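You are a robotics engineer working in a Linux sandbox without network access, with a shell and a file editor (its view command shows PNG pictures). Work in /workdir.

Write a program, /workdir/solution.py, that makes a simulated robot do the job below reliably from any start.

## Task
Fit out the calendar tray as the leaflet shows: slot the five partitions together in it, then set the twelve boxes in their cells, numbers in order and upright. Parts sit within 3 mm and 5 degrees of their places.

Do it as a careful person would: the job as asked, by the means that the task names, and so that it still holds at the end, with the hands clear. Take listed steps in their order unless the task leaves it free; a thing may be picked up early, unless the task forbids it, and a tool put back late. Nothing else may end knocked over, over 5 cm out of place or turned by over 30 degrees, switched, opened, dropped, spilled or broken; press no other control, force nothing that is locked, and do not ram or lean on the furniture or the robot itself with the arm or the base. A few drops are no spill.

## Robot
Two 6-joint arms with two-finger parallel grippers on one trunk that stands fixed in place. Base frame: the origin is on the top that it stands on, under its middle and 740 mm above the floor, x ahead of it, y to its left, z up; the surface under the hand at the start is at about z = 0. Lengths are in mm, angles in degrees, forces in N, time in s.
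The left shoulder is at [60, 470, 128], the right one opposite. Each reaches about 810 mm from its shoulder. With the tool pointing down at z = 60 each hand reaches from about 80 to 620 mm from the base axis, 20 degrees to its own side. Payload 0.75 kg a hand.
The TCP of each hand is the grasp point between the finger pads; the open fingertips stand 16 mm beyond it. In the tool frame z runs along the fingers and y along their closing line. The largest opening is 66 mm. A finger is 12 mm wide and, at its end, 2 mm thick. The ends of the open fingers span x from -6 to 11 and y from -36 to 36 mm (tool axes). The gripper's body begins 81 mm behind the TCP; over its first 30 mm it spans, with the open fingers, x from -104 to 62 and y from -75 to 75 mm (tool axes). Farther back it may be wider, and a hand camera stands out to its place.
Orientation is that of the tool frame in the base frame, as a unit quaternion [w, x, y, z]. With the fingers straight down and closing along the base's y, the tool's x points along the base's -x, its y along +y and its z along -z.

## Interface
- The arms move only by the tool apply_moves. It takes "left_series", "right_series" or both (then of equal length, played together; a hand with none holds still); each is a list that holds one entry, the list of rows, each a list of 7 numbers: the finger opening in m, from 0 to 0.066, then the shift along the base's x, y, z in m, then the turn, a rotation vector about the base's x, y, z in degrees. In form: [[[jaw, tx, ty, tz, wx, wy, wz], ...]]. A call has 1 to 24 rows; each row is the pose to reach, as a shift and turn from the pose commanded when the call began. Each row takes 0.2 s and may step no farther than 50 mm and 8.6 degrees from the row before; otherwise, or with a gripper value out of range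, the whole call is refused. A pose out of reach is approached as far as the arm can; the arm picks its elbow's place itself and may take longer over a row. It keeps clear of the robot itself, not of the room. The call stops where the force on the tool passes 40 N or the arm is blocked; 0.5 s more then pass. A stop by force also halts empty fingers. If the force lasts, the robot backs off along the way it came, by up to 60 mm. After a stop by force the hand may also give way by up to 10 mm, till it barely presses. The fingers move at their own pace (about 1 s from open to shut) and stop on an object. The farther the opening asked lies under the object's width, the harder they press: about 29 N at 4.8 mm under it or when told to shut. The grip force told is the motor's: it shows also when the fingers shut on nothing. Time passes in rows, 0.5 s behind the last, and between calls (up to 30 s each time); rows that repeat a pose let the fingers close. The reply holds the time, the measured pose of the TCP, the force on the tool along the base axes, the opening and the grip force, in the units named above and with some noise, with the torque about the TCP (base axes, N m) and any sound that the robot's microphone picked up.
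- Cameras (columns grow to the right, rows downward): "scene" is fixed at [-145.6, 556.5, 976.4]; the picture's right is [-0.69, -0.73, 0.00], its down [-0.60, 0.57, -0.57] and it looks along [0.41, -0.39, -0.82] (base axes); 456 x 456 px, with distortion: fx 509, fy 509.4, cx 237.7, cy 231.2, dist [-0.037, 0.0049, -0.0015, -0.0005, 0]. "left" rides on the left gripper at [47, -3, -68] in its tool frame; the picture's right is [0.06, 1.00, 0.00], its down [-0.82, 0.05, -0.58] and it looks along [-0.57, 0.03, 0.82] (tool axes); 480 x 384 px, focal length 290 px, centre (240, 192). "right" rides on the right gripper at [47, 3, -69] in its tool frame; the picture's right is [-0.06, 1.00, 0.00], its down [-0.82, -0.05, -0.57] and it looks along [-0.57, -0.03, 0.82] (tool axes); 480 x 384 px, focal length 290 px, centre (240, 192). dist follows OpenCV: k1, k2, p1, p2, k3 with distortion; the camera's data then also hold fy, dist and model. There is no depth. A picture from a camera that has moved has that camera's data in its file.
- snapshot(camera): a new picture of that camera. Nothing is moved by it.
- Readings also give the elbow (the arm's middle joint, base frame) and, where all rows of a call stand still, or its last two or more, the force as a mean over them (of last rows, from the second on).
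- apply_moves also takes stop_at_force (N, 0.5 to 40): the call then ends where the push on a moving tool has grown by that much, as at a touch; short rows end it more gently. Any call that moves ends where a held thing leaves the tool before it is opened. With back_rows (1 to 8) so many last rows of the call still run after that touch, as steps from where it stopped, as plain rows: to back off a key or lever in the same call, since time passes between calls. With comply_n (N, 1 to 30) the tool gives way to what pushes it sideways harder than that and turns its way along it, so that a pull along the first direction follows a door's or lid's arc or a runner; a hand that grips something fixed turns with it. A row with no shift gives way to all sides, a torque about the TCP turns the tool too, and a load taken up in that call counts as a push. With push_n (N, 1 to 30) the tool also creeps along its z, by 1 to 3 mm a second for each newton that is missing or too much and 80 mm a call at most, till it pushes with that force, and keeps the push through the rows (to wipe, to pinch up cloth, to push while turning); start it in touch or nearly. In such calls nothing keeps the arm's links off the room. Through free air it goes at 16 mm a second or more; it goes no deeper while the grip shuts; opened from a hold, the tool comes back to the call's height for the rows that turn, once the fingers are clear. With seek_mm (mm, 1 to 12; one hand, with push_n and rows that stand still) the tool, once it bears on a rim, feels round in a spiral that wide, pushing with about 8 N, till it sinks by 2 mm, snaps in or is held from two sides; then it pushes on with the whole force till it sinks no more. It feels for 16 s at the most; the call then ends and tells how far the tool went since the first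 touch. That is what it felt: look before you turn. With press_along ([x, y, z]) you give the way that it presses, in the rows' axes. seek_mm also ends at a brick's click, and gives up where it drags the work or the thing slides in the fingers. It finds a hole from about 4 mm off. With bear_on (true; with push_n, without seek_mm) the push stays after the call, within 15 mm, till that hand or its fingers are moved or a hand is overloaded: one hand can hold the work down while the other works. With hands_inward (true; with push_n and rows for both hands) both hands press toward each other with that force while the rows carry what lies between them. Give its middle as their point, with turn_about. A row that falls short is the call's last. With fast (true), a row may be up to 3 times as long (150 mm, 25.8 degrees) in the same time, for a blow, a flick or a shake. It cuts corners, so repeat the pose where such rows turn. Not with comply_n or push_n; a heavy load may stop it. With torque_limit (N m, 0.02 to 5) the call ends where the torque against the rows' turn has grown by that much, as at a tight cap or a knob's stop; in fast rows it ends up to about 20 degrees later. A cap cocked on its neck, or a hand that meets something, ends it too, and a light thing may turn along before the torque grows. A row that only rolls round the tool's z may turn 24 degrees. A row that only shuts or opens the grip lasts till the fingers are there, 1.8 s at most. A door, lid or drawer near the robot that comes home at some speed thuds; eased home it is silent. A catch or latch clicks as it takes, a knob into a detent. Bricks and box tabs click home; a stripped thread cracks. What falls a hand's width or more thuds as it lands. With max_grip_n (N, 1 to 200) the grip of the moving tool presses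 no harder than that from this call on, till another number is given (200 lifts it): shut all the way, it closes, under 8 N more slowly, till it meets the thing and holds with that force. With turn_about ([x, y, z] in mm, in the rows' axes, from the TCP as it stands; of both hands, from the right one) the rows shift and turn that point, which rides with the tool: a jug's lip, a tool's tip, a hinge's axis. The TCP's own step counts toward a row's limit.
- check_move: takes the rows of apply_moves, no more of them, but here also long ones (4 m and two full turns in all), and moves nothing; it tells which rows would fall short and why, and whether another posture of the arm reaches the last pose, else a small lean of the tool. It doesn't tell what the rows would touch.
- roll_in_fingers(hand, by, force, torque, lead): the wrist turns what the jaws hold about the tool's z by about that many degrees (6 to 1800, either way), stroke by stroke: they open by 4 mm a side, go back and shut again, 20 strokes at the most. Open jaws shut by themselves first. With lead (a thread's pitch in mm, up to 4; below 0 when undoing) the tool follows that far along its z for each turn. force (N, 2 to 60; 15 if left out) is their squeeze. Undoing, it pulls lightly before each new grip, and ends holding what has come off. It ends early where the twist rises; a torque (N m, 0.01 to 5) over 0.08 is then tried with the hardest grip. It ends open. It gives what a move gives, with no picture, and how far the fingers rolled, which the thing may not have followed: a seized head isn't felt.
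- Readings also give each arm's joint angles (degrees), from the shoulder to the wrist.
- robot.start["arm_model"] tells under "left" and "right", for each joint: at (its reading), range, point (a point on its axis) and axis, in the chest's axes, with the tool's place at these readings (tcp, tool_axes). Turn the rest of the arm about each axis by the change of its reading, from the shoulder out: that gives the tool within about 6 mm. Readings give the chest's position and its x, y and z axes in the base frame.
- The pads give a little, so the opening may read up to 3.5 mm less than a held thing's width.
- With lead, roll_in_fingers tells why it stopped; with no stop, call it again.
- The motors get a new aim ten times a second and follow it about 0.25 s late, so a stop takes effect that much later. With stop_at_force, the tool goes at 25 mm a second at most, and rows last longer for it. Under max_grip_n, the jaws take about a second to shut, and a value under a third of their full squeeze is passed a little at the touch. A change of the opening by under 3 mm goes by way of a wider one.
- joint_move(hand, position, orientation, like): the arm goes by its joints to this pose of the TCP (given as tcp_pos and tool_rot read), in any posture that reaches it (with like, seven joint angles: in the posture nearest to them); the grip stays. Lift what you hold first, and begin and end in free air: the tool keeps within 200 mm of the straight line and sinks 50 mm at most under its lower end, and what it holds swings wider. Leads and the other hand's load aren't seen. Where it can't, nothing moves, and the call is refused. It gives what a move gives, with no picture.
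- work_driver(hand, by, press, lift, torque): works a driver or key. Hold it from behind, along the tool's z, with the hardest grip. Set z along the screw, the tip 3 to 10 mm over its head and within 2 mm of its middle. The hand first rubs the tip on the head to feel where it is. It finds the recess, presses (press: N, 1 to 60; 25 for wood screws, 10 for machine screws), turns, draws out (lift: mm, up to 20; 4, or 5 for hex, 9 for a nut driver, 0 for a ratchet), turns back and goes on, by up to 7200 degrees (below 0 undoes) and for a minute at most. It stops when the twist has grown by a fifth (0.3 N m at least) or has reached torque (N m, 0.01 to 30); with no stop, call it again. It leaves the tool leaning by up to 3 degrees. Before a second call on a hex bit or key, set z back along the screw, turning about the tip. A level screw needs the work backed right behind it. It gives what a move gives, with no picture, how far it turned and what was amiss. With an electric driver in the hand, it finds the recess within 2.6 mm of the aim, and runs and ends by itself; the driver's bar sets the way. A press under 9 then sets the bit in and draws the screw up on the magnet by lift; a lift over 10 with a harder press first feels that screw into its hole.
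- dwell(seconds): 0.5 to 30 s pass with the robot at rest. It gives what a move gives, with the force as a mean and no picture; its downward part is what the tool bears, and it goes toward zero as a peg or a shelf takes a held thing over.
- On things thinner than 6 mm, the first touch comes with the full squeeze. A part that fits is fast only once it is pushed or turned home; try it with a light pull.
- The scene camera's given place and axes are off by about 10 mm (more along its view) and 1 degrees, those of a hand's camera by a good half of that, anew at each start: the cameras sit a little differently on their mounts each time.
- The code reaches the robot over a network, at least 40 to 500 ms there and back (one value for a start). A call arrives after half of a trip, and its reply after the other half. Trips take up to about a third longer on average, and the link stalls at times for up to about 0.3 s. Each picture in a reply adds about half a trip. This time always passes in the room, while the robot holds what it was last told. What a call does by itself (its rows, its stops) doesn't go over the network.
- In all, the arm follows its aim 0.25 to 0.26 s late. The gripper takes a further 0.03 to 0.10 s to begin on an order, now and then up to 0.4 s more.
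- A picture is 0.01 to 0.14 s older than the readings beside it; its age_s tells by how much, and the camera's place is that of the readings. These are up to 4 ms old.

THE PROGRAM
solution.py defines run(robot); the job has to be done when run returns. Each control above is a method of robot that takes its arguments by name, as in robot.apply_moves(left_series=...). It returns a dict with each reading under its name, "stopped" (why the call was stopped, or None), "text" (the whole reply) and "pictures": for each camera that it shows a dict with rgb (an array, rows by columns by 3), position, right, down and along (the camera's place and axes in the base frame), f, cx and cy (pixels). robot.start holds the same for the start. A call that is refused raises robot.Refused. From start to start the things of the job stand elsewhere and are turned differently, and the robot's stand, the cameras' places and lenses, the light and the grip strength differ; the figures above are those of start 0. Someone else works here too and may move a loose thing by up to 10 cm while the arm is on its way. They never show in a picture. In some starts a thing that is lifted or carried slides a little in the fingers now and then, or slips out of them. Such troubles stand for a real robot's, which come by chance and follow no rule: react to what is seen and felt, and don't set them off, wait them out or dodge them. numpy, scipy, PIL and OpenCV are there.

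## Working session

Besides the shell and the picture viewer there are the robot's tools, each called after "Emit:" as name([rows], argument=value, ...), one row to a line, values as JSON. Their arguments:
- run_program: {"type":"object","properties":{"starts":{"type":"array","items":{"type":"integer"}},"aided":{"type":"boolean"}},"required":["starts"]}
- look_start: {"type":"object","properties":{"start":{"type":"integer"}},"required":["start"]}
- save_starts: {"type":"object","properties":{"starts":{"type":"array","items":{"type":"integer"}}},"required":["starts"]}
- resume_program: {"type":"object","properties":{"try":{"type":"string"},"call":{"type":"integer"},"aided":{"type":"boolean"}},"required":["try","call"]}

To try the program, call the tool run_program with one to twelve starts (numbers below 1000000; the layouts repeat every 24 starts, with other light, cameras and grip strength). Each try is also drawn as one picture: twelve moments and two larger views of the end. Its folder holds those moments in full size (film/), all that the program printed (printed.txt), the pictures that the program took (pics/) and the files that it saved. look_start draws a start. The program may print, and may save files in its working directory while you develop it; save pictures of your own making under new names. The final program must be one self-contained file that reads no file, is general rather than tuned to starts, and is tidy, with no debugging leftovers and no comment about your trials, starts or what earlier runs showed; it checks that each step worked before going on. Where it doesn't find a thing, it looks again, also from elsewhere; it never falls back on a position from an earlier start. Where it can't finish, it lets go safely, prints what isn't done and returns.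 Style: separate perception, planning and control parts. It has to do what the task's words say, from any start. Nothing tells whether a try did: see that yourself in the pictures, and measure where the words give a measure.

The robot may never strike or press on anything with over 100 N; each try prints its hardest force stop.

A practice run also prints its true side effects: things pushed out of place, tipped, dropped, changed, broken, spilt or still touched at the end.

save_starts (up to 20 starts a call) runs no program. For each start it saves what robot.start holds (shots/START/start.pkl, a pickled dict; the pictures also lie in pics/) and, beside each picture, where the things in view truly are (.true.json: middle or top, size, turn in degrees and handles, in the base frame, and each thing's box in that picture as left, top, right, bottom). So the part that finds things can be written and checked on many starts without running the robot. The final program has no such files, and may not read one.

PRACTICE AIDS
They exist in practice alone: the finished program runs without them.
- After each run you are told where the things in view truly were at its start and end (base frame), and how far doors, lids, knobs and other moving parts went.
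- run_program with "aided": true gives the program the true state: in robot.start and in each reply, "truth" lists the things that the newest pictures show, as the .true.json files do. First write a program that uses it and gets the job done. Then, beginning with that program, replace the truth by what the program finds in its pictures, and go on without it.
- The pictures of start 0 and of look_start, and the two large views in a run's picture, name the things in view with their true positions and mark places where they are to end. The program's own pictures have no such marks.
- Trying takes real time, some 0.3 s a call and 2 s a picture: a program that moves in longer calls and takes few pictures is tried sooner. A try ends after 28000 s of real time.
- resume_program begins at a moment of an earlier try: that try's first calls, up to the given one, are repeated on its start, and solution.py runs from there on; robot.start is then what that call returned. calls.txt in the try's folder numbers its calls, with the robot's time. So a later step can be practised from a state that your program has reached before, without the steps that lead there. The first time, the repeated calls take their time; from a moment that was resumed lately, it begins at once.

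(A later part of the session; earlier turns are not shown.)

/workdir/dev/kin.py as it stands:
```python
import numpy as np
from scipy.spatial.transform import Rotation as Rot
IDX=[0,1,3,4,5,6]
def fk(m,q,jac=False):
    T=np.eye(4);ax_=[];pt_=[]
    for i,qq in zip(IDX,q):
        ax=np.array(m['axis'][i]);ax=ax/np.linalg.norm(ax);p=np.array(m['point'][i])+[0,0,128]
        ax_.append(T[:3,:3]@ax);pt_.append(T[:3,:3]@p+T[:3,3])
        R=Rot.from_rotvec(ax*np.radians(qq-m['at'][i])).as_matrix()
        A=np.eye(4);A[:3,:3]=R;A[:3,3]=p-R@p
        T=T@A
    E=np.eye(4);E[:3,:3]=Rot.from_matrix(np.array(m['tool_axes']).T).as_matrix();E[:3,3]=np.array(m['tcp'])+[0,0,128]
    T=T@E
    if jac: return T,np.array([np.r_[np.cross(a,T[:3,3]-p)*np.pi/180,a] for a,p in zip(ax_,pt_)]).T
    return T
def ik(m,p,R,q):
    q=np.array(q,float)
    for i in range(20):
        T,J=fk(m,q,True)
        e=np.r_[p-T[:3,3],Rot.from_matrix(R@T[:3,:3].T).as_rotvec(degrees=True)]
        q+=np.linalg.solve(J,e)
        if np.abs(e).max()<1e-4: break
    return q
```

View /workdir/view/a.png

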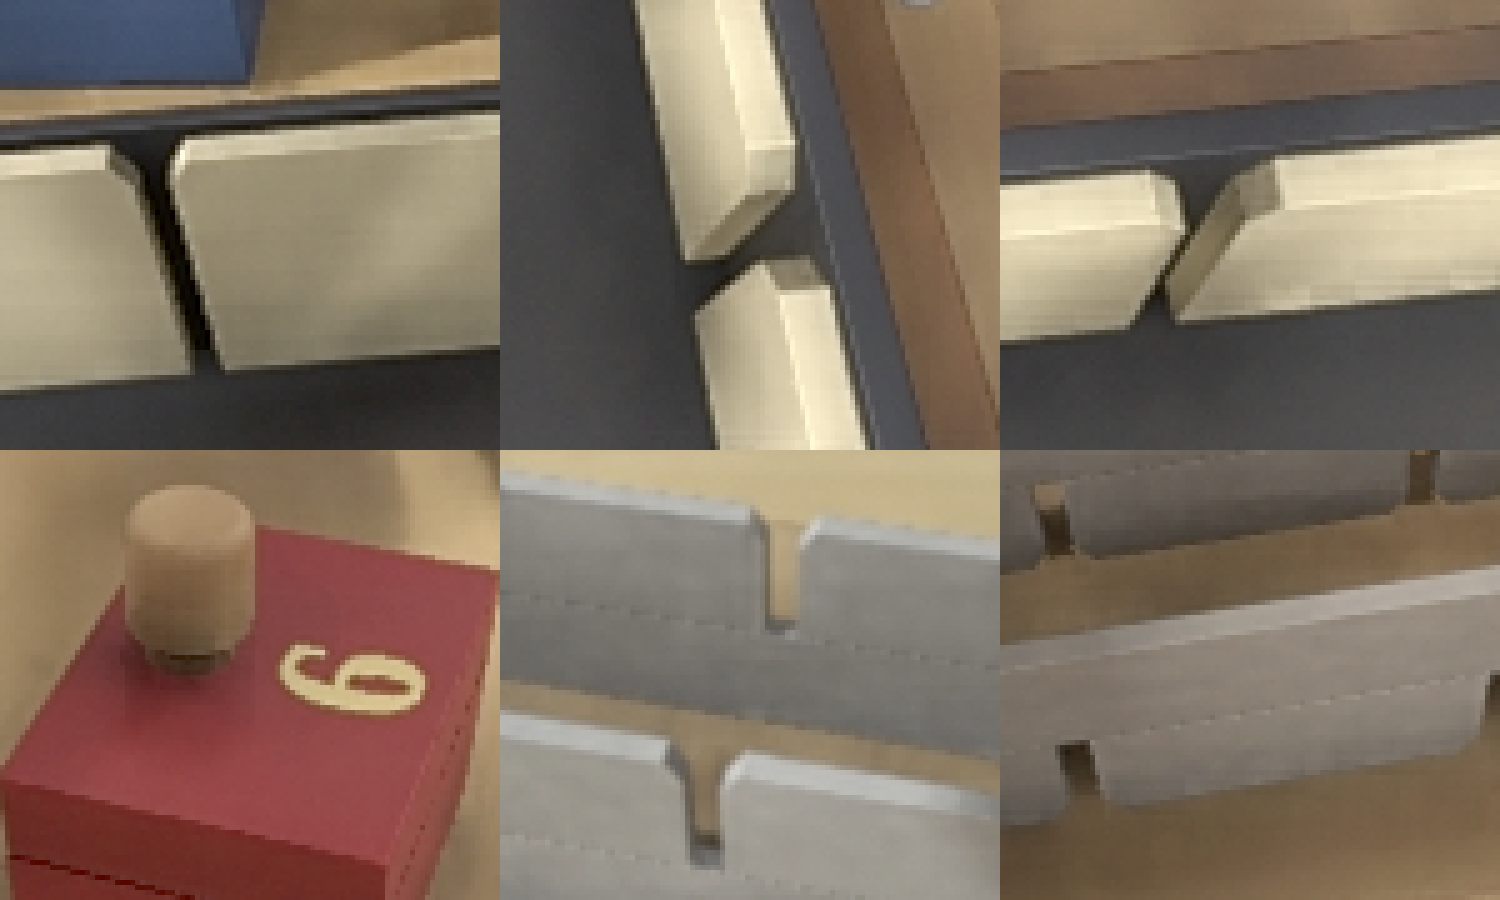

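```bash
mkdir -p /workdir/src; cd /workdir; cat > src/a_math.py <<'E'
import math
from collections import namedtuple

import cv2
import numpy as np
from scipy.spatial.transform import Rotation

# =====================================================================================
# Poses: 4 x 4 matrices, lengths in mm, angles in degrees
# =====================================================================================

RAD = math.pi / 180


def rotation(rotvec):
    return cv2.Rodrigues(np.asarray(rotvec, float) * RAD)[0]


def rotvec_of(matrix):
    return Rotation.from_matrix(matrix[:3, :3]).as_rotvec(degrees=True)


def pose(position=(0, 0, 0), turn=None):
    result = np.eye(4)
    result[:3, 3] = position
    if turn is not None:
        result[:3, :3] = turn
    return result


def flat_pose(x, y, z, yaw):
    return pose((x, y, z), rotation((0, 0, yaw)))


def inverse(p):
    return pose(-p[:3, :3].T @ p[:3, 3], p[:3, :3].T)


def apply(p, points):
    return np.asarray(points, float) @ p[:3, :3].T + p[:3, 3]


def nudged(p, step):
    """The pose after a small step (shift, rotation vector) in its own axes."""
    return p @ pose(step[:3], rotation(step[3:]))


def step_between(a, b):
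    """The step in a's axes that leads from pose a to pose b."""
    relative = inverse(a) @ b
    return np.r_[relative[:3, 3], rotvec_of(relative)]


def step_transfer(relative):
    """Maps a step of one frame to the same motion seen in a frame placed at `relative` in it."""
    turn, (x, y, z) = relative[:3, :3].T, relative[:3, 3]
    result = np.zeros((6, 6))
    result[:3, :3] = result[3:, 3:] = turn
    result[:3, 3:] = turn @ np.array([[0, z, -y], [-z, 0, x], [y, -x, 0]]) * RAD
    return result


def yaw_of(p):
    return math.degrees(math.atan2(p[1, 0], p[0, 0]))


def tilt_of(p):
    return math.degrees(math.acos(np.clip(p[2, 2], -1, 1)))


def wrapped(angle):
    return (angle + 180) % 360 - 180


def unit(vectors):
    vectors = np.asarray(vectors, float)
    return vectors / np.maximum(np.linalg.norm(vectors, axis=-1, keepdims=True), 1e-9)


def spread(*sigmas):
    """A covariance matrix from standard deviations."""
    return np.diag(np.square(np.array(sigmas, float)))

E
cat > src/c_fit.py <<'E'

# =====================================================================================
# Perception: fitting solid models to the edges in pictures
# =====================================================================================

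def colour_features(rgb):
    """Log brightness, red against blue, and green against both: differences ignore the light."""
    r, g, b = np.moveaxis(np.log(np.asarray(rgb, np.float32) + 12), -1, 0)
    return np.stack([(r + g + b) / 3, r - b, g - (r + b) / 2], axis=-1)


MATERIAL_FEATURES = colour_features(list(MATERIALS.values()))


class Frame:
    """A pose that a fit may adjust; with a shape, a body that shows in pictures."""

    def __init__(self, placed, shape=None):
        self.pose = placed
        self.shape = shape


class View:
    """A picture, the frame that carries its camera, and the pixels that the robot covers."""

    def __init__(self, picture, carrier, mount):
        self.carrier, self.mount = carrier, mount
        self.rgb = np.ascontiguousarray(picture["rgb"])
        self.focal, self.centre = picture["f"], np.array([picture["cx"], picture["cy"]]) - 0.5
        if picture.get("dist") is not None:
            lens = np.array([[self.focal, 0, self.centre[0]],
                             [0, picture.get("fy", self.focal), self.centre[1]], [0, 0, 1]])
            ideal = lens.copy()
            ideal[1, 1] = self.focal
            self.rgb = cv2.undistort(self.rgb, lens, np.asarray(picture["dist"], float), None, ideal)
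        self.smooth = cv2.GaussianBlur(self.rgb.astype(np.float32), (0, 0), 0.6)
        self.covered = np.zeros(self.rgb.shape[:2], np.uint8)

    @property
    def camera(self):
        return self.carrier.pose @ self.mount

    def project(self, points):
        """Pixels and depths of points of the base frame."""
        local = apply(inverse(self.camera), points)
        depth = local[..., 2]
        return self.centre + self.focal * local[..., :2] / np.maximum(depth, 1)[..., None], depth

    def rays(self, pixels):
        """Directions through pixels, scaled to unit depth."""
        flat = (np.asarray(pixels, float) - self.centre) / self.focal
        return np.concatenate([flat, np.ones_like(flat[..., :1])], -1) @ self.camera[:3, :3].T

    def at_height(self, pixels, height):
        origin, rays = self.camera[:3, 3], self.rays(pixels)
        return origin + rays * ((height - origin[2]) / np.minimum(rays[..., 2:], -1e-3))

    def shows(self, pixels, border=2):
        height, width = self.covered.shape
        u, v = np.moveaxis(np.rint(np.clip(pixels, -1, 9999)).astype(int), -1, 0)
        inside = (u >= border) & (u < width - border) & (v >= border) & (v < height - border)
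        return inside & (self.covered[v.clip(0, height - 1), u.clip(0, width - 1)] == 0)

    def colours(self, pixels):
        """Interpolated colours at an array (rows, columns, 2) of pixels."""
        return cv2.remap(self.smooth, np.asarray(pixels, np.float32), None, cv2.INTER_LINEAR,
                         borderMode=cv2.BORDER_REPLICATE)


Hits = namedtuple("Hits", "depth material normal body")


def cast_rays(view, pixels, bodies):
    """What the model holds at each pixel; the table where no body is."""
    origin, rays = view.camera[:3, 3], view.rays(pixels)
    hits = Hits(-origin[2] / np.minimum(rays[:, 2], -1e-3), np.full(len(rays), WOOD),
                np.tile([0.0, 0.0, 1.0], (len(rays), 1)), np.full(len(rays), -1))
    for index, body in enumerate(bodies):
        start, turn = apply(inverse(body.pose), origin), body.pose[:3, :3]
        local = rays @ turn
        for solid in body.shape:
            corners, depth = view.project(apply(body.pose, solid.corners))
            if depth.max() < 1:
                continue
            near = np.arange(len(rays))
            if depth.min() > 1:
                (left, top), (right, bottom) = corners.min(0), corners.max(0)
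                near = np.flatnonzero((pixels[:, 0] >= left) & (pixels[:, 0] <= right)
                                      & (pixels[:, 1] >= top) & (pixels[:, 1] <= bottom))
            if not len(near):
                continue
            slope = local[near] @ solid.normals.T
            slope[np.abs(slope) < 1e-9] = 1e-9
            crossing = (solid.offsets - solid.normals @ start) / slope
            entries = np.where(slope < 0, crossing, -np.inf)
            entry, leave = entries.max(1), np.where(slope > 0, crossing, np.inf).min(1)
            struck = (entry > 0) & (entry < leave) & (entry < hits.depth[near])
            near = near[struck]
            hits.depth[near], hits.material[near], hits.body[near] = entry[struck], solid.material, index
            hits.normal[near] = solid.normals[entries[struck].argmax(1)] @ turn.T
    return hits


class EdgeSamples:
    """Points on the visible edges of a body in one view, with the picture's edges near each."""

    CANDIDATES = 4

    def __init__(self, view, body, scene, reach, spacing):
        self.view, self.body = view, body
        self._place_points(spacing)
        self._keep_visible(scene)
        self.found = np.zeros((len(self.points), self.CANDIDATES))
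        self.quality = np.zeros_like(self.found)
        if len(self.points):
            self._search(reach)

    def _place_points(self, spacing):
        edges = np.concatenate([solid.edges for solid in self.body.shape])
        depth = self.view.project(apply(self.body.pose, edges))[1]
        lengths = np.linalg.norm(edges[:, 1] - edges[:, 0], axis=1)
        counts = (lengths * self.view.focal / np.maximum(depth.mean(1), 60) / spacing).astype(int)
        self.edge = np.repeat(np.arange(len(edges)), counts)
        self.along = np.concatenate([(np.arange(count) + 0.5) / max(count, 1) for count in counts])
        direction = edges[self.edge, 1] - edges[self.edge, 0]
        self.points = edges[self.edge, 0] + direction * self.along[:, None]
        self.pixels, self.depth = self.view.project(apply(self.body.pose, self.points))
        tangent = self.view.project(apply(self.body.pose, self.points + unit(direction)))[0] - self.pixels
        self.normal = unit(tangent)[:, ::-1] * (1, -1)
        stretch = np.linalg.norm(tangent, axis=1)
        self.weight = np.minimum(1, stretch * self.depth / self.view.focal)
        from_end = np.minimum(self.along, 1 - self.along) * lengths[self.edge] * stretch
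        self._keep((self.depth > 20) & (from_end > 1.5) & self.view.shows(self.pixels, 4))

    def _keep(self, chosen):
        for name in ("edge", "along", "points", "pixels", "depth", "normal", "weight"):
            setattr(self, name, getattr(self, name)[chosen])

    def _keep_visible(self, scene):
        count, offsets = len(self.points), np.array([-0.05, 0.05, -2.0, 2.0])
        probes = self.pixels + offsets[:, None, None] * self.normal
        hits = cast_rays(self.view, probes.reshape(-1, 2), scene)
        depth, material, owner = (a.reshape(4, count) for a in (hits.depth, hits.material, hits.body))
        normal = hits.normal.reshape(4, count, 3)
        own = (owner[:2] == scene.index(self.body)) & (np.abs(depth[:2] - self.depth) < 1.0)
        visible = own.any(0) & (depth[:2].min(0) > self.depth - 1.0)
        crease = material[0] == material[1]
        folded = np.sum(normal[0] * normal[1], -1) < 0.8
        clean = (material[0] == material[2]) & (material[1] == material[3])
        clean &= ~crease | (np.sum(normal[:2] * normal[2:], -1).min(0) > 0.8)
        useful = ~crease | (folded & (material[0] != BLACK) & (material[0] != WOOD))
        chosen = visible & clean & useful & (material[:2] != UNKNOWN).all(0)
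        self._keep(chosen)
        self.sides = material[:2, chosen].T
        self.crease = crease[chosen]
        self.weight = self.weight * np.where(self.crease, 0.5, 1.0)

    def _search(self, reach):
        """Finds the colour steps across each edge and rates them by the materials expected."""
        offsets = np.arange(-reach - 2, reach + 3.0)
        line = self.pixels[:, None] + offsets[None, :, None] * self.normal[:, None]
        aside = self.normal[:, None, ::-1] * (1, -1)
        profile = sum(self.view.colours(line + k * aside) for k in (-1, 0, 1)) / 3
        features = colour_features(profile)
        step = features[:, 4:] - features[:, :-4]
        slope = np.linalg.norm(profile[:, 2:] - profile[:, :-2], axis=2)
        before, peak, after = slope[:, :-2], slope[:, 1:-1], slope[:, 2:]
        expected = (MATERIAL_FEATURES[self.sides[:, 1]] - MATERIAL_FEATURES[self.sides[:, 0]])[:, None]
        tolerance = np.array([0.4, 0.13, 0.08]) + np.array([0.15, 0.3, 0.3]) * np.abs(expected)
        fitting = np.sum(((step - expected) / tolerance) ** 2, -1)
        shadow = np.sum((step / np.array([0.6, 0.13, 0.08])) ** 2, -1)
        odds = np.clip(np.minimum(shadow, 9) - fitting + 1, -30, 30) / 2
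        contrast = peak / (profile[:, 2:-2].mean(2) + 25)
        quality = np.clip((contrast - 0.03) / 0.12, 0, 1) / (1 + np.exp(-odds))
        quality *= (peak >= before) & (peak > after) & self.view.shows(line[:, 2:-2])
        place = offsets[2:-2] + 0.5 * (before - after) / np.minimum(before - 2 * peak + after, -1e-6)
        best = np.argsort(-quality, axis=1)[:, :self.CANDIDATES]
        self.quality = np.take_along_axis(quality, best, 1)
        self.found = np.where(self.quality > 0, np.take_along_axis(place, best, 1), 0)

    def gradients(self):
        """How far each point moves across its edge, in pixels per mm of the base frame."""
        view = self.view
        inward = -np.sum(self.normal * (self.pixels - view.centre), 1) / view.focal
        return np.c_[self.normal, inward] * (view.focal / self.depth)[:, None] @ view.camera[:3, :3].T

    def jacobian(self, frame):
        gradient = self.gradients() @ frame.pose[:3, :3]
        local = apply(inverse(frame.pose) @ self.body.pose, self.points)
        return np.c_[gradient, np.cross(local, gradient) * RAD]

    def matched(self, within=1.0):
        """For each point, whether a fitting edge lies where the model has it."""
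        return np.any((np.abs(self.found) < within) & (self.quality > 0.2), axis=1)


Prior = namedtuple("Prior", "frame expected covariance parent", defaults=[None])


class Fit:
    """Adjusts the frames that have priors till the chosen bodies' edges lie on the pictures'.

    `sights` lists (view, body, scene): the scene holds all bodies that may hide or back an edge.
    """

    PIXEL_NOISE = 0.9
    CLUTTER = 0.12

    def __init__(self, sights, priors):
        self.sights, self.priors = sights, priors
        self.frames = list(dict.fromkeys(prior.frame for prior in priors))
        self.samples, self.covariance = [], None

    def _slot(self, frame):
        start = 6 * self.frames.index(frame)
        return slice(start, start + 6)

    def _prior_system(self):
        size = 6 * len(self.frames)
        stiffness, pull = np.zeros((size, size)), np.zeros(size)
        for frame, expected, covariance, parent in self.priors:
            relative = frame.pose if parent is None else inverse(parent.pose) @ frame.pose
            jacobian = np.zeros((6, size))
            jacobian[:, self._slot(frame)] = np.eye(6)
            if parent in self.frames:
                jacobian[:, self._slot(parent)] = -step_transfer(relative)
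            weighted = jacobian.T @ np.linalg.inv(covariance)
            stiffness += weighted @ jacobian
            pull -= weighted @ step_between(expected, relative)
        return stiffness, pull

    def _measure(self, reach, spacing):
        self.samples = [EdgeSamples(*sight, reach, spacing) for sight in self.sights]
        blocks = []
        for samples in self.samples:
            block = np.zeros((len(samples.points), 6 * len(self.frames)))
            for frame, sign in ((samples.body, 1), (samples.view.carrier, -1)):
                if frame in self.frames:
                    block[:, self._slot(frame)] += sign * samples.jacobian(frame)
            blocks.append(block)
        self._jacobian = np.concatenate(blocks)
        self._found, self._quality, self._weight = (
            np.concatenate([getattr(samples, name) for samples in self.samples])
            for name in ("found", "quality", "weight"))
        self._stiffness, self._pull = self._prior_system()

    def _support(self, step, blur):
        misses = self._found - (self._jacobian @ step)[:, None]
        return self._quality * np.exp(-0.5 * (misses / blur) ** 2)

    def _descend(self, step, blurs):
        for blur in blurs:
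            support = self._support(step, blur)
            share = support / (support.sum(1, keepdims=True) + self.CLUTTER)
            share *= self._weight[:, None] / max(blur, self.PIXEL_NOISE) ** 2
            system = self._stiffness + self._jacobian.T @ (self._jacobian * share.sum(1)[:, None])
            step = np.linalg.solve(system, self._pull + self._jacobian.T @ (share * self._found).sum(1))
        self.covariance = np.linalg.inv(system)
        return step

    def _merit(self, step):
        evidence = self._weight @ np.log1p(self._support(step, 1.0).max(1) / self.CLUTTER)
        return 0.5 * evidence - 0.5 * step @ self._stiffness @ step + self._pull @ step

    def _best_guesses(self, reach, blur, count=2500, kept=10):
        """The steps drawn from the priors under which most edges find a partner."""
        covariance = np.linalg.inv(self._stiffness)
        draws = np.random.default_rng(0).standard_normal((count, len(covariance)))
        draws[0] = 0
        steps = covariance @ self._pull + draws @ np.linalg.cholesky(covariance).T
        rows = np.arange(len(self._found))[::max(1, len(self._found) // 400)]
        grid = np.arange(-reach - 8, reach + 9.0)
        table = (self._quality[rows, :, None]
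                 * np.exp(-0.5 * ((self._found[rows, :, None] - grid) / blur) ** 2)).max(1)
        moved = np.rint(steps @ self._jacobian[rows].T - grid[0]).astype(int).clip(0, len(grid) - 1)
        scores = table[np.arange(len(rows)), moved] @ self._weight[rows]
        return steps[np.argsort(-scores)[:kept]]

    def _move(self, step):
        for frame in self.frames:
            frame.pose = nudged(frame.pose, step[self._slot(frame)])

    def run(self, reach):
        """`reach`: how many pixels the model may be off at the start."""
        rest = np.zeros(6 * len(self.frames))
        while reach > 4:
            self._measure(int(reach), 7)
            blur = max(1.5, reach / 8)
            blurs = np.geomspace(blur, 1, 7)
            guesses = [rest, *self._best_guesses(int(reach), blur)]
            self._move(max((self._descend(guess, blurs) for guess in guesses), key=self._merit))
            reach /= 3.5
        for blurs in ((1.5, 1.2, 1, 0.8, 0.8), (0.8, 0.6, 0.6, 0.6)):
            self._measure(4, 4)
            step = self._descend(rest, blurs)
            self._move(step)
        first = 0
        for samples in self.samples:
            last = first + len(samples.points)
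            samples.found = samples.found - (self._jacobian[first:last] @ step)[:, None]
            first = last
        return self

    def agreement(self, body, view=None):
        """The share of a body's outline that the pictures confirm, and that outline's size."""
        chosen = [s for s in self.samples if s.body is body and view in (None, s.view)]
        total = sum(s.weight @ ~s.crease for s in chosen)
        return sum(s.weight @ (s.matched() & ~s.crease) for s in chosen) / max(total, 1), total

    def spread_of(self, frame, parent=None):
        """The covariance of a frame's pose, relative to another one if that is given."""
        jacobian = np.zeros((6, len(self.covariance)))
        jacobian[:, self._slot(frame)] = np.eye(6)
        if parent in self.frames:
            jacobian[:, self._slot(parent)] = -step_transfer(inverse(parent.pose) @ frame.pose)
        return jacobian @ self.covariance @ jacobian.T

E
cat > dev/shapes0.py <<'E'
MATERIALS = {"wood": (185, 150, 100), "black": (42, 42, 46), "cream": (195, 186, 148),
             "grey": (140, 136, 132), "red": (135, 30, 40), "green": (35, 95, 58),
             "blue": (38, 66, 125), "white": (215, 211, 205), "brown": (115, 78, 50), "unknown": (128, 128, 128)}
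WOOD, BLACK, CREAM, GREY, RED, GREEN, BLUE, WHITE, BROWN, UNKNOWN = range(len(MATERIALS))
Solid = namedtuple("Solid", "corners edges normals offsets material")
def prism(outline, low, high, axes, material):
    """A convex outline in the first two of `axes`, drawn out from low to high along the third."""
    outline = np.asarray(outline, float)
    rings = np.zeros((2, len(outline), 3))
    rings[:, :, axes[:2]] = outline
    rings[:, :, axes[2]] = [[low], [high]]
    following = np.roll(rings, -1, axis=1)
    edges = np.concatenate([np.stack([rings, following], 2).reshape(-1, 2, 3), rings.transpose(1, 0, 2)])
    axis = np.eye(3)[axes[2]]
    normals = np.vstack([unit(np.cross(following[0] - rings[0], axis)), axis, axis])
    anchors = np.vstack([rings[0], rings[:, 0]])
    normals *= np.sign(np.sum(normals * (anchors - rings.mean((0, 1))), 1))[:, None]
    return Solid(rings.reshape(-1, 3), edges, normals, np.sum(normals * anchors, 1), material)
def block(xs, ys, zs, material):
    return prism([(xs[0], ys[0]), (xs[1], ys[0]), (xs[1], ys[1]), (xs[0], ys[1])], *zs, [0, 1, 2], material)
def teeth(length, slots, width, chamfer, root, tip):
    """Outlines of the pieces between slots that open, with a lead-in, at the height `tip`."""
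    ends = [-length / 2, *(s + k * width / 2 for s in slots for k in (-1, 1)), length / 2]
    knee = tip - math.copysign(chamfer[1], tip - root)
    for i in range(0, len(ends), 2):
        a, b = ends[i:i + 2]
        left = [(a + chamfer[0], tip), (a, knee)] if i else [(a, tip)]
        right = [(b, knee), (b - chamfer[0], tip)] if i + 2 < len(ends) else [(b, tip)]
        yield [(a, root), (b, root), *right, *left]
TRAY=dict(a=106.5,b=75,lin=3,wall=3,floor=6,ltop=38,top=40,gw=4,c0=2,c1=2.5,gx=59,gy=23.5,bot=3)
def tray_shape(P):
    a,b,l,w=P['a'],P['b'],P['lin'],P['wall']
    S=[block((-a-l,a+l),(-b-l,b+l),(P['bot'],P['floor']),BLACK)]
    for k in (-1,1):
        S.append(block((-a-l-w,a+l+w),(k*(b+l),k*(b+l+w)),(P['bot'],P['top']),BLACK))
        S.append(block((k*(a+l),k*(a+l+w)),(-b-l,b+l),(P['bot'],P['top']),BLACK))
        for o in teeth(2*(a+l),(-P['gx'],0,P['gx']),P['gw'],(P['c0'],P['c1']),P['floor'],P['ltop']):
            S.append(prism(o,k*b,k*(b+l),[0,2,1],CREAM))
        for o in teeth(2*b,(-P['gy'],P['gy']),P['gw'],(P['c0'],P['c1']),P['floor'],P['ltop']):
            S.append(prism(o,k*a,k*(a+l),[1,2,0],CREAM))
    S.append(block((-a-25,a+25),(-b-17,b+17),(0,13),UNKNOWN)) if 0 else None
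    for k in (-1,1):
        S.append(block((-a-l-w-12,a+l+w+12),(k*(b+l+w),k*(b+l+w+12)),(0,14),UNKNOWN))
        S.append(block((k*(a+l+w),k*(a+l+w+12)),(-b-l-w,b+l+w),(0,14),UNKNOWN))
    return S
E
cat > dev/viz.py <<'E'
def draw(view, samples=(), bodies=(), scale=2, rot=True):
    im=cv2.resize(view.rgb[:,:,::-1],None,fx=scale,fy=scale,interpolation=cv2.INTER_CUBIC)
    cov=cv2.resize(view.covered,None,fx=scale,fy=scale,interpolation=cv2.INTER_NEAREST)>0
    im[cov]=im[cov]//2+np.array([60,0,60],np.uint8)
    P=lambda p:tuple(np.clip(np.rint(((np.asarray(p)+.5)*scale-.5)*16),-1e6,1e6).astype(int).tolist())
    for b in bodies:
        for s in b.shape:
            px,d=view.project(apply(b.pose,s.edges))
            for e,dd in zip(px,d):
                if dd.min()>10: cv2.line(im,P(e[0]),P(e[1]),(255,255,0),1,cv2.LINE_AA,4)
    for s in samples:
        if s.view is not view: continue
        px=view.project(apply(s.body.pose,s.points))[0]
        for p,m,c in zip(px,s.matched(),s.crease):
            cv2.circle(im,P(p),20,((255,255,0) if c else (0,255,0)) if m else ((255,0,255) if c else (0,0,255)),-1,cv2.LINE_AA,4)
    return np.ascontiguousarray(im[::-1,::-1]) if rot and im.shape[0]!=im.shape[1] else im
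def sheet(name,ims,cols):
    ims=list(ims); h=max(i.shape[0] for i in ims); w=max(i.shape[1] for i in ims)
    ims=[cv2.copyMakeBorder(i,0,h-i.shape[0],0,w-i.shape[1],0) for i in ims]
    while len(ims)%cols: ims.append(np.zeros_like(ims[0]))
    cv2.imwrite(name,np.vstack([np.hstack(ims[i:i+cols]) for i in range(0,len(ims),cols)]))
def label(im,t,y=20):
    cv2.putText(im,t,(5,y),0,.6,(0,0,0),4);cv2.putText(im,t,(5,y),0,.6,(0,255,255),1);return im
E
cat > dev/t3.py <<'E'
import pickle,time
for f in ['src/a_math.py','dev/shapes0.py','src/c_fit.py','dev/viz.py','dev/kin.py']: exec(open(f).read())
np.set_printoptions(linewidth=200,suppress=True,precision=2)
def tcp(r,h):
    q=r[h+'_tool_rot']; return pose(r[h+'_tcp_pos'],Rotation.from_quat([*q[1:],q[0]]).as_matrix())
def campose(p): 
    return pose(p['position'],Rotation.from_matrix(np.array([p['right'],p['down'],p['along']]).T).as_matrix())
def views(run):
    L=pickle.load(open(f'runs/{run}/log.pkl','rb')); out=[]
    for e in L:
        r=e[1]
        if 'left_tcp_pos' in r: last=r
        for c,p in r.get('pictures',{}).items():
            if c=='scene': continue
            H=tcp(last,c); v=View(p,Frame(H),inverse(H)@campose(p)); v.read=H; v.hand=c; v.q=np.array(last[c+'_joint angles'])[IDX]; v.opening=last[c+'_opening']; v.reading=last
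            out.append(v)
    return out
def rough_fingers(v):
    for poly in ([(0,0),(62,0),(148,220),(143,258),(0,222)],[(480,0),(425,0),(342,210),(350,246),(480,210)]):
        cv2.fillPoly(v.covered,[np.array([(479-x,383-y) for x,y in poly])],1)
if __name__=='__main__':
    V=views('004_start0')+views('005_start0')
    ims=[]
    for i in [8,9,10,11,20,21,22,23,24]:
        v=V[i]; rough_fingers(v)
        tray=Frame(flat_pose(330,40,0,-90),tray_shape(TRAY))
        t=time.time()
        f=Fit([(v,tray,[tray])],[Prior(v.carrier,v.read,spread(6,6,6,3,3,3))]).run(45)
        print(i,time.time()-t,f.agreement(tray),step_between(v.read,v.carrier.pose))
        ims.append(label(draw(v,f.samples,scale=1.3 if 0 else 1),str(i)))
    sheet('view/a.png',ims,3)
E
python3 dev/t3.py
```

```text
8 0.2186288833618164 (np.float64(0.9948096341369594), np.float64(354.5359230173644)) [ -5.79 -24.69   6.07  -0.92   0.4    1.77]
9 0.1377871036529541 (np.float64(0.9583204265925371), np.float64(396.9512956586884)) [ -4.32 -25.47   7.03  -0.92   0.45   2.12]
10 0.09682226181030273 (np.float64(0.9888871819906248), np.float64(464.784540469015)) [ -6.65 -24.29   3.55  -1.05   0.36   1.73]
11 0.1913299560546875 (np.float64(0.4533375134017564), np.float64(501.7915702504645)) [ 9.44  4.24 -0.91  1.02  2.53  3.68]
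20 0.07730293273925781 (np.float64(0.5678791270331063), np.float64(412.1875912891494)) [  6.67 -11.57   5.36  -0.1    0.68   3.43]
21 0.06734037399291992 (np.float64(0.4412290325118747), np.float64(319.01153163442626)) [  3.12 -12.4    7.82  -1.56  -2.4    1.63]
22 0.06488180160522461 (np.float64(0.5327880847235351), np.float64(285.316910292607)) [ -1.56 -10.78   6.02  -1.26  -1.03   1.98]
23 0.05744171142578125 (np.float64(0.19186353739014014), np.float64(190.91874428291405)) [-0.99 -7.16  7.32 -0.91 -1.14  2.37]
24 0.11056995391845703 (np.float64(0.2512795411155681), np.float64(365.32826471751656)) [-6.1   6.36 -2.61 -1.63 -2.31  1.71]
```

View /workdir/view/a.png

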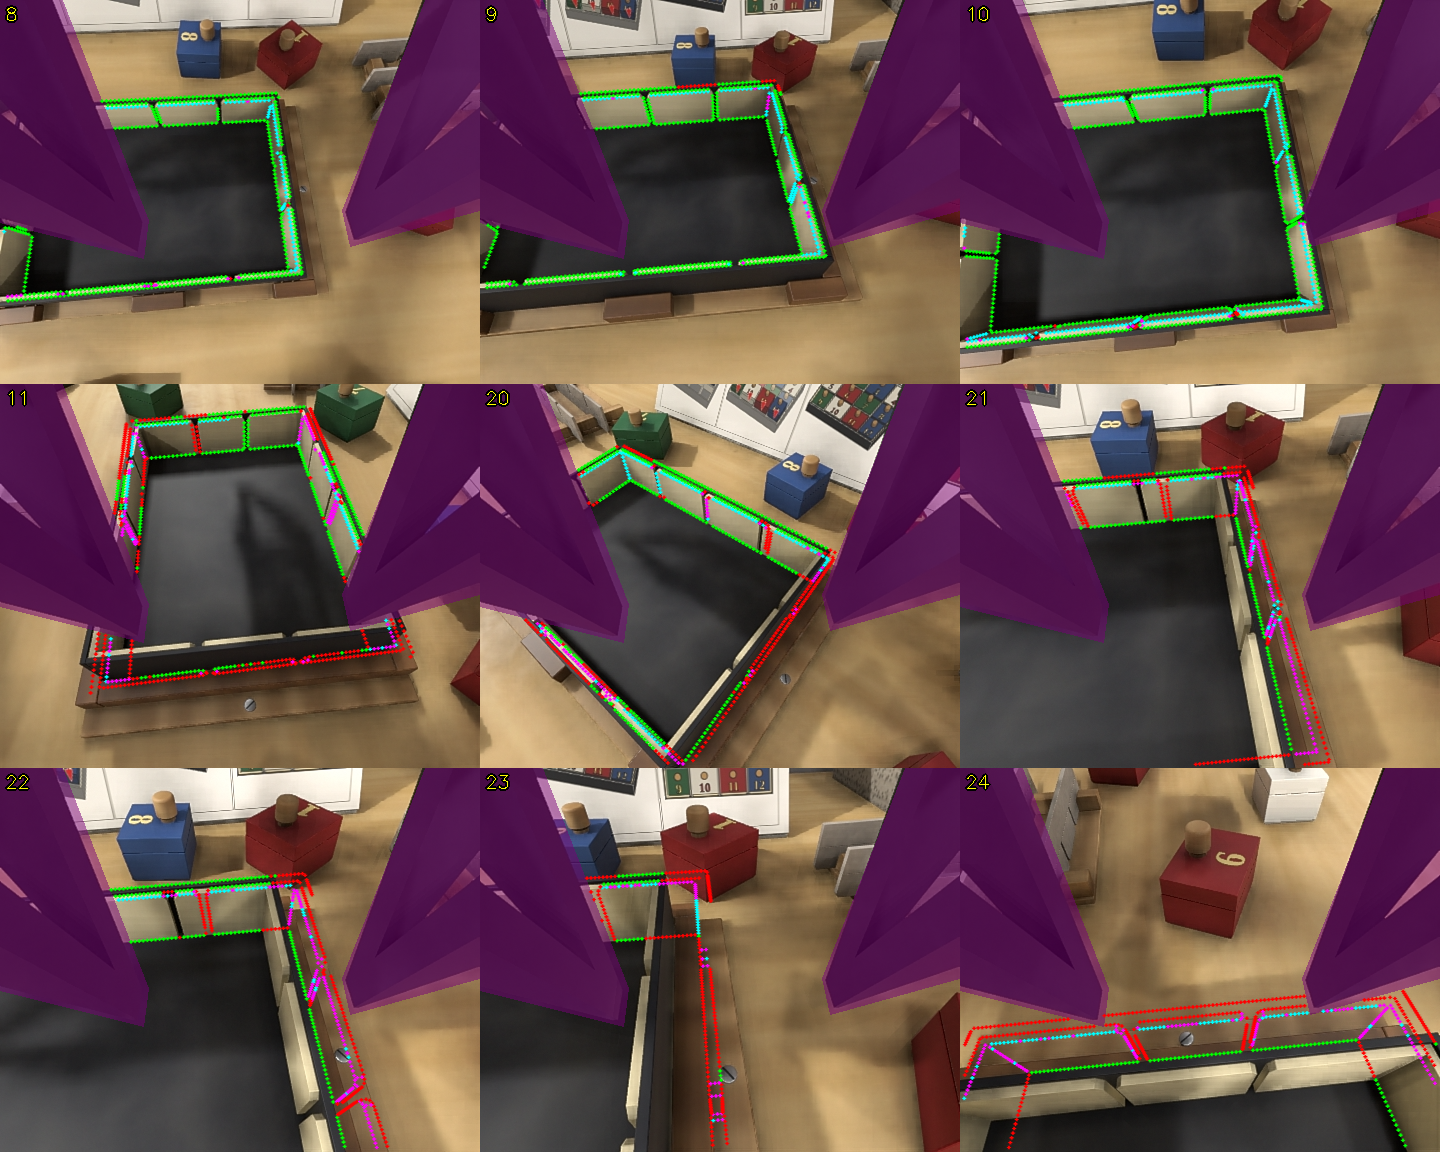

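```bash
cd /workdir; cat > dev/ba.py <<'E'
def shape_ba(fits, body_of, P, names, build, sig=5):
    """one GN step on shape params, marginalising each fit's frames"""
    H=np.eye(len(names))/sig**2; g=np.zeros(len(names)); res=[]
    for f in fits:
        cols=[]
        for s in f.samples:
            D=np.zeros((len(s.points),len(names)))
            key=body_of(s.body)
            if key is not None and len(s.points):
                E0=np.concatenate([x.edges for x in build(P,key)])
                G=s.gradients()@s.body.pose[:3,:3]
                for j,n in enumerate(names):
                    Q=dict(P);Q[n]+=0.01
                    dE=(np.concatenate([x.edges for x in build(Q,key)])-E0)/0.01
                    dX=dE[s.edge,0]*(1-s.along[:,None])+dE[s.edge,1]*s.along[:,None]
                    D[:,j]=(G*dX).sum(1)
            cols.append(D)
        D=np.vstack(cols); J=f._jacobian
        found=np.vstack([s.found for s in f.samples])
        sup=f._quality*np.exp(-.5*(found/0.9)**2); sh=sup/(sup.sum(1,keepdims=True)+.12)*f._weight[:,None]
        w=sh.sum(1); r=(sh*found).sum(1)
        A=J.T@(J*w[:,None])+f._stiffness; B=J.T@(D*w[:,None])
        H+=D.T@(D*w[:,None])-B.T@np.linalg.solve(A,B)
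        g+=D.T@r-B.T@np.linalg.solve(A,J.T@r+f._prior_system()[1])
        res.append(np.sqrt((sh*found**2).sum()/w.sum()))
    d=np.linalg.solve(H,g); sd=np.sqrt(np.diag(np.linalg.inv(H)))*0.5
    for n,x in zip(names,d): P[n]+=x
    return {n:f'{P[n]:.2f}+-{s:.2f}' for n,s in zip(names,sd)},np.round(res,2)
E
cat > dev/t4.py <<'E'
__name__='x'
exec(open('dev/t3.py').read());exec(open('dev/ba.py').read())
V=views('004_start0')+views('005_start0')
sel=[8,9,10,11,20,21,22,23,24,25,26,27,28,29,30,31,32]
tray=Frame(flat_pose(335,64,0,-90),tray_shape(TRAY))
good=[]
for i in sel:
    v=V[i]; rough_fingers(v)
    f=Fit([(v,tray,[tray])],[Prior(v.carrier,v.read,spread(6,6,6,3,3,3))]).run(45)
    print(i,np.round(f.agreement(tray),2),v.q,step_between(v.read,v.carrier.pose))
    if f.agreement(tray)[0]>.8 and f.agreement(tray)[1]>150: good.append(v)
names=['b','lin','wall','floor','top','gw','c0','c1','gx','gy']
for it in range(5):
    tray.shape=tray_shape(TRAY)
    fits=[Fit([(v,tray,[tray])],[Prior(v.carrier,v.read,spread(60,60,60,30,30,30))]).run(4) for v in good]
    print(*shape_ba(fits,lambda b:1,TRAY,names,lambda P,k:tray_shape(P)))
for v,f in zip(good,fits):
    H=v.carrier.pose
    print(v.q,v.read[:3,3],H[:3,3]-v.read[:3,3],rotvec_of(H[:3,:3]@v.read[:3,:3].T),np.sqrt(np.diag(f.covariance))*.5)
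E
python3 dev/t4.py
```

```text
8 [  0.99 354.56] [ 61.9  47.2  25.5  13.9 115.7  67.2] [-10.36  -0.9    4.03  -0.98   0.37   1.74]
9 [  0.96 396.95] [69.6 34.3 58.1  0.4 88.  69. ] [-9.52 -1.61  7.   -0.95  0.44  2.1 ]
10 [  0.99 464.79] [ 58.3  57.1  14.5  18.5 115.7  65.7] [-11.3   -0.28   2.73  -1.06   0.35   1.73]
11 [  0.96 455.31] [ 57.   32.3  64.4   0.8  86.5 -33.4] [ 1.91 -6.62  6.91  0.02 -1.32  2.15]
20 [  0.94 394.56] [60.6 27.3 69.4  0.9 83.2 15.8] [-5.01 -6.6   6.59 -1.01 -0.61  2.16]
21 [  0.93 258.65] [61.9 32.7 69.4  0.  77.5 61.6] [-10.06  -1.92   6.83  -1.     0.4    2.31]
22 [  0.99 250.65] [58.3 37.3 63.6 -0.1 78.5 58.1] [-10.09  -2.14   6.91  -0.96   0.29   2.35]
23 [  0.95 171.74] [58.8 29.  82.3 -9.  65.  62.1] [-8.97 -1.93  8.44  0.24 -0.28  2.31]
24 [  0.99 247.3 ] [ 58.2  29.6  78.2  -1.4  73.2 148.3] [-5.16 10.16  7.24  0.52  1.11  2.33]
25 [  0.98 126.44] [ 61.3  31.5  75.1  -5.9  83.  152.4] [-4.18  9.82  9.09  1.47  0.98  2.2 ]
26 [  0.99 202.87] [ 60.8  36.   67.3  -1.9  88.1 175.1] [-0.61 10.59  7.95  1.17  0.83  2.05]
27 [  0.99 201.56] [ 60.8  36.1  67.2  -1.9  88.1 175.1] [-0.53 10.37  8.08  1.17  0.81  2.04]
28 [  0.99 206.23] [ 58.7  17.2  94.8   3.6  52.5 113. ] [-9.91  7.26  5.34 -0.08  0.83  2.85]
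29 [  0.98 395.  ] [50.9 31.9 69.  17.5 85.6 15. ] [-8.03 -6.59  2.86 -1.06 -0.78  2.23]
30 [  0.94 444.02] [ 58.   41.2  51.2   2.   98.1 -66.1] [ 5.64 -4.49  6.79  0.58 -1.34  2.  ]
31 [  0.78 159.17] [ 47.   19.7  96.   11.4  65.9 -83.2] [10.82 -5.62 -0.59  0.97 -0.15  1.92]
32 [  0.85 316.49] [ 72.5  19.6  95.1 -18.4  55.2  45.4] [-3.77 -5.02  9.59 -0.77 -0.13  2.55]
{'b': '74.94+-0.03', 'lin': '3.16+-0.01', 'wall': '2.89+-0.04', 'floor': '6.04+-0.03', 'top': '39.59+-0.04', 'gw': '3.80+-0.03', 'c0': '1.92+-0.04', 'c1': '2.81+-0.10', 'gx': '58.95+-0.04', 'gy': '23.47+-0.03'} [0.26 0.32 0.25 0.36 0.33 0.28 0.31 0.41 0.24 0.41 0.42 0.32 0.32 0.4  0.41]
{'b': '74.93+-0.03', 'lin': '3.18+-0.01', 'wall': '2.87+-0.04', 'floor': '6.06+-0.03', 'top': '39.58+-0.04', 'gw': '3.76+-0.03', 'c0': '1.91+-0.04', 'c1': '3.01+-0.14', 'gx': '58.94+-0.04', 'gy': '23.48+-0.03'} [0.17 0.2  0.19 0.23 0.23 0.2  0.21 0.22 0.19 0.19 0.2  0.26 0.18 0.28 0.19]
{'b': '74.93+-0.03', 'lin': '3.18+-0.01', 'wall': '2.87+-0.04', 'floor': '6.07+-0.03', 'top': '39.58+-0.04', 'gw': '3.76+-0.03', 'c0': '1.91+-0.04', 'c1': '3.08+-0.14', 'gx': '58.95+-0.04', 'gy': '23.48+-0.03'} [0.17 0.2  0.2  0.22 0.22 0.2  0.21 0.23 0.19 0.19 0.2  0.27 0.18 0.28 0.21]
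{'b': '74.93+-0.03', 'lin': '3.18+-0.01', 'wall': '2.87+-0.04', 'floor': '6.07+-0.03', 'top': '39.58+-0.04', 'gw': '3.76+-0.03', 'c0': '1.91+-0.04', 'c1': '3.10+-0.15', 'gx': '58.95+-0.04', 'gy': '23.48+-0.03'} [0.17 0.2  0.19 0.22 0.23 0.2  0.21 0.23 0.2  0.19 0.2  0.27 0.18 0.28 0.21]
{'b': '74.93+-0.03', 'lin': '3.18+-0.01', 'wall': '2.87+-0.04', 'floor': '6.07+-0.03', 'top': '39.58+-0.04', 'gw': '3.76+-0.03', 'c0': '1.91+-0.04', 'c1': '3.09+-0.14', 'gx': '58.94+-0.04', 'gy': '23.48+-0.03'} [0.17 0.2  0.19 0.22 0.23 0.2  0.21 0.23 0.2  0.2  0.2  0.27 0.18 0.28 0.21]
[ 61.9  47.2  25.5  13.9 115.7  67.2] [265.1   5.9 184.5] [ 8.96 -1.49 -6.65] [ 0.57  0.31 -1.94] [0.11 0.26 0.25 0.07 0.07 0.04]
[69.6 34.3 58.1  0.4 88.  69. ] [238.6  14.9 130.5] [ 9.39 -1.8  -7.14] [ 0.99  0.44 -2.08] [0.04 0.17 0.14 0.05 0.04 0.03]
[ 58.3  57.1  14.5  18.5 115.7  65.7] [295.4  20.1 146.6] [ 9.84 -0.39 -6.23] [ 0.51  0.41 -1.97] [0.08 0.12 0.1  0.04 0.05 0.02]
[ 57.   32.3  64.4   0.8  86.5 -33.4] [328.4 -51.2 115.1] [ 6.38 -2.31 -7.33] [ 1.27 -0.07 -2.21] [0.03 0.12 0.07 0.05 0.02 0.02]
[60.6 27.3 69.4  0.9 83.2 15.8] [297.2 -42.2 132.8] [ 7.81 -1.22 -7.07] [ 1.16  0.16 -2.18] [0.1  0.12 0.14 0.05 0.06 0.02]
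[61.9 32.7 69.4  0.  77.5 61.6] [299.2 -22.7  86. ] [10.05 -2.   -6.9 ] [ 1.11  0.42 -2.26] [0.19 0.1  0.29 0.06 0.14 0.04]
[58.3 37.3 63.6 -0.1 78.5 58.1] [336.1 -22.7  73.9] [10.18 -2.24 -7.06] [ 1.11  0.3  -2.27] [0.08 0.07 0.14 0.06 0.11 0.04]
[58.8 29.  82.3 -9.  65.  62.1] [338.4 -65.   54.9] [10.13 -2.51 -7.1 ] [ 1.5   0.29 -2.21] [0.04 0.06 0.2  0.19 0.13 0.05]
[ 58.2  29.6  78.2  -1.4  73.2 148.3] [318.2 -63.2  68.2] [10.24 -5.54 -7.1 ] [ 1.33  0.46 -2.35] [0.03 0.06 0.06 0.05 0.04 0.02]
[ 60.8  36.   67.3  -1.9  88.1 175.1] [298.2 -56.7  70.7] [ 8.88 -6.65 -7.86] [ 1.31  0.36 -2.3 ] [0.05 0.06 0.11 0.09 0.06 0.03]
[ 60.8  36.1  67.2  -1.9  88.1 175.1] [298.7 -57.1  70.7] [ 8.72 -6.54 -7.94] [ 1.3   0.36 -2.29] [0.05 0.06 0.11 0.09 0.06 0.03]
[ 58.7  17.2  94.8   3.6  52.5 113. ] [299.5 -57.2  92.8] [11.85 -3.2  -5.56] [ 1.24  0.98 -2.51] [0.1  0.17 0.13 0.09 0.09 0.04]
[50.9 31.9 69.  17.5 85.6 15. ] [318.3 -57.7 105.2] [ 8.9  -0.72 -6.02] [ 0.6   0.18 -2.52] [0.08 0.07 0.08 0.04 0.05 0.02]
[ 58.   41.2  51.2   2.   98.1 -66.1] [322.  -37.7 105.2] [ 5.86 -3.3  -7.46] [ 1.25 -0.07 -2.22] [0.06 0.1  0.05 0.05 0.03 0.02]
[ 72.5  19.6  95.1 -18.4  55.2  45.4] [250.3 -39.4  76.4] [ 8.52 -1.1  -7.43] [ 1.48  0.63 -2.15] [0.07 0.04 0.26 0.03 0.05 0.03]
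```

```bash
cd /workdir; cat > dev/t5.py <<'E'
__name__='x'
exec(open('dev/t3.py').read());exec(open('dev/ba.py').read())
V=views('005_start0')
v=V[2+13]; print(v.opening, v.mount)
v.carrier.pose=np.eye(4)
def onplane(u,w,y):
    r=v.rays([479-u,383-w]); o=v.camera[:3,3]; return o+r*(y-o[1])/r[1]
for p in [(141.5,222),(137.5,251),(58,0),(0,131)]: print(p,onplane(*p,33))
for p in [(346,212),(354,239),(428,0),(480,150)]: print(p,onplane(*p,-33))
ims=[]
for i in (15,16,17,18,19,21):
    im=draw(V[i],scale=1); im=(255*(im/255.)**0.6).astype(np.uint8); im=cv2.resize(im,None,fx=1.4,fy=1.4,interpolation=cv2.INTER_CUBIC)
    for x in range(0,480,40):
        for y in range(0,384,40): cv2.circle(im,(int(x*1.4),int(y*1.4)),1,(0,255,255),-1)
    ims.append(label(im,str(V[i].opening)))
sheet('view/a.png',ims,3)
E
python3 dev/t5.py
```

```text
66.0 [[ -0.06  -0.82  -0.58  47.25]
 [  1.    -0.05  -0.03   2.52]
 [ -0.    -0.58   0.82 -68.14]
 [  0.     0.     0.     1.  ]]
(141.5, 222) [-2.97 33.   18.35]
(137.5, 251) [ 7.41 33.   18.78]
(58, 0) [-15.53  33.   -44.37]
(0, 131) [ 16.24  33.   -40.97]
(346, 212) [  2.86 -33.     8.74]
(354, 239) [ 11.86 -33.     9.08]
(428, 0) [ -6.17 -33.   -46.41]
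(480, 150) [ 20.97 -33.   -38.05]
```

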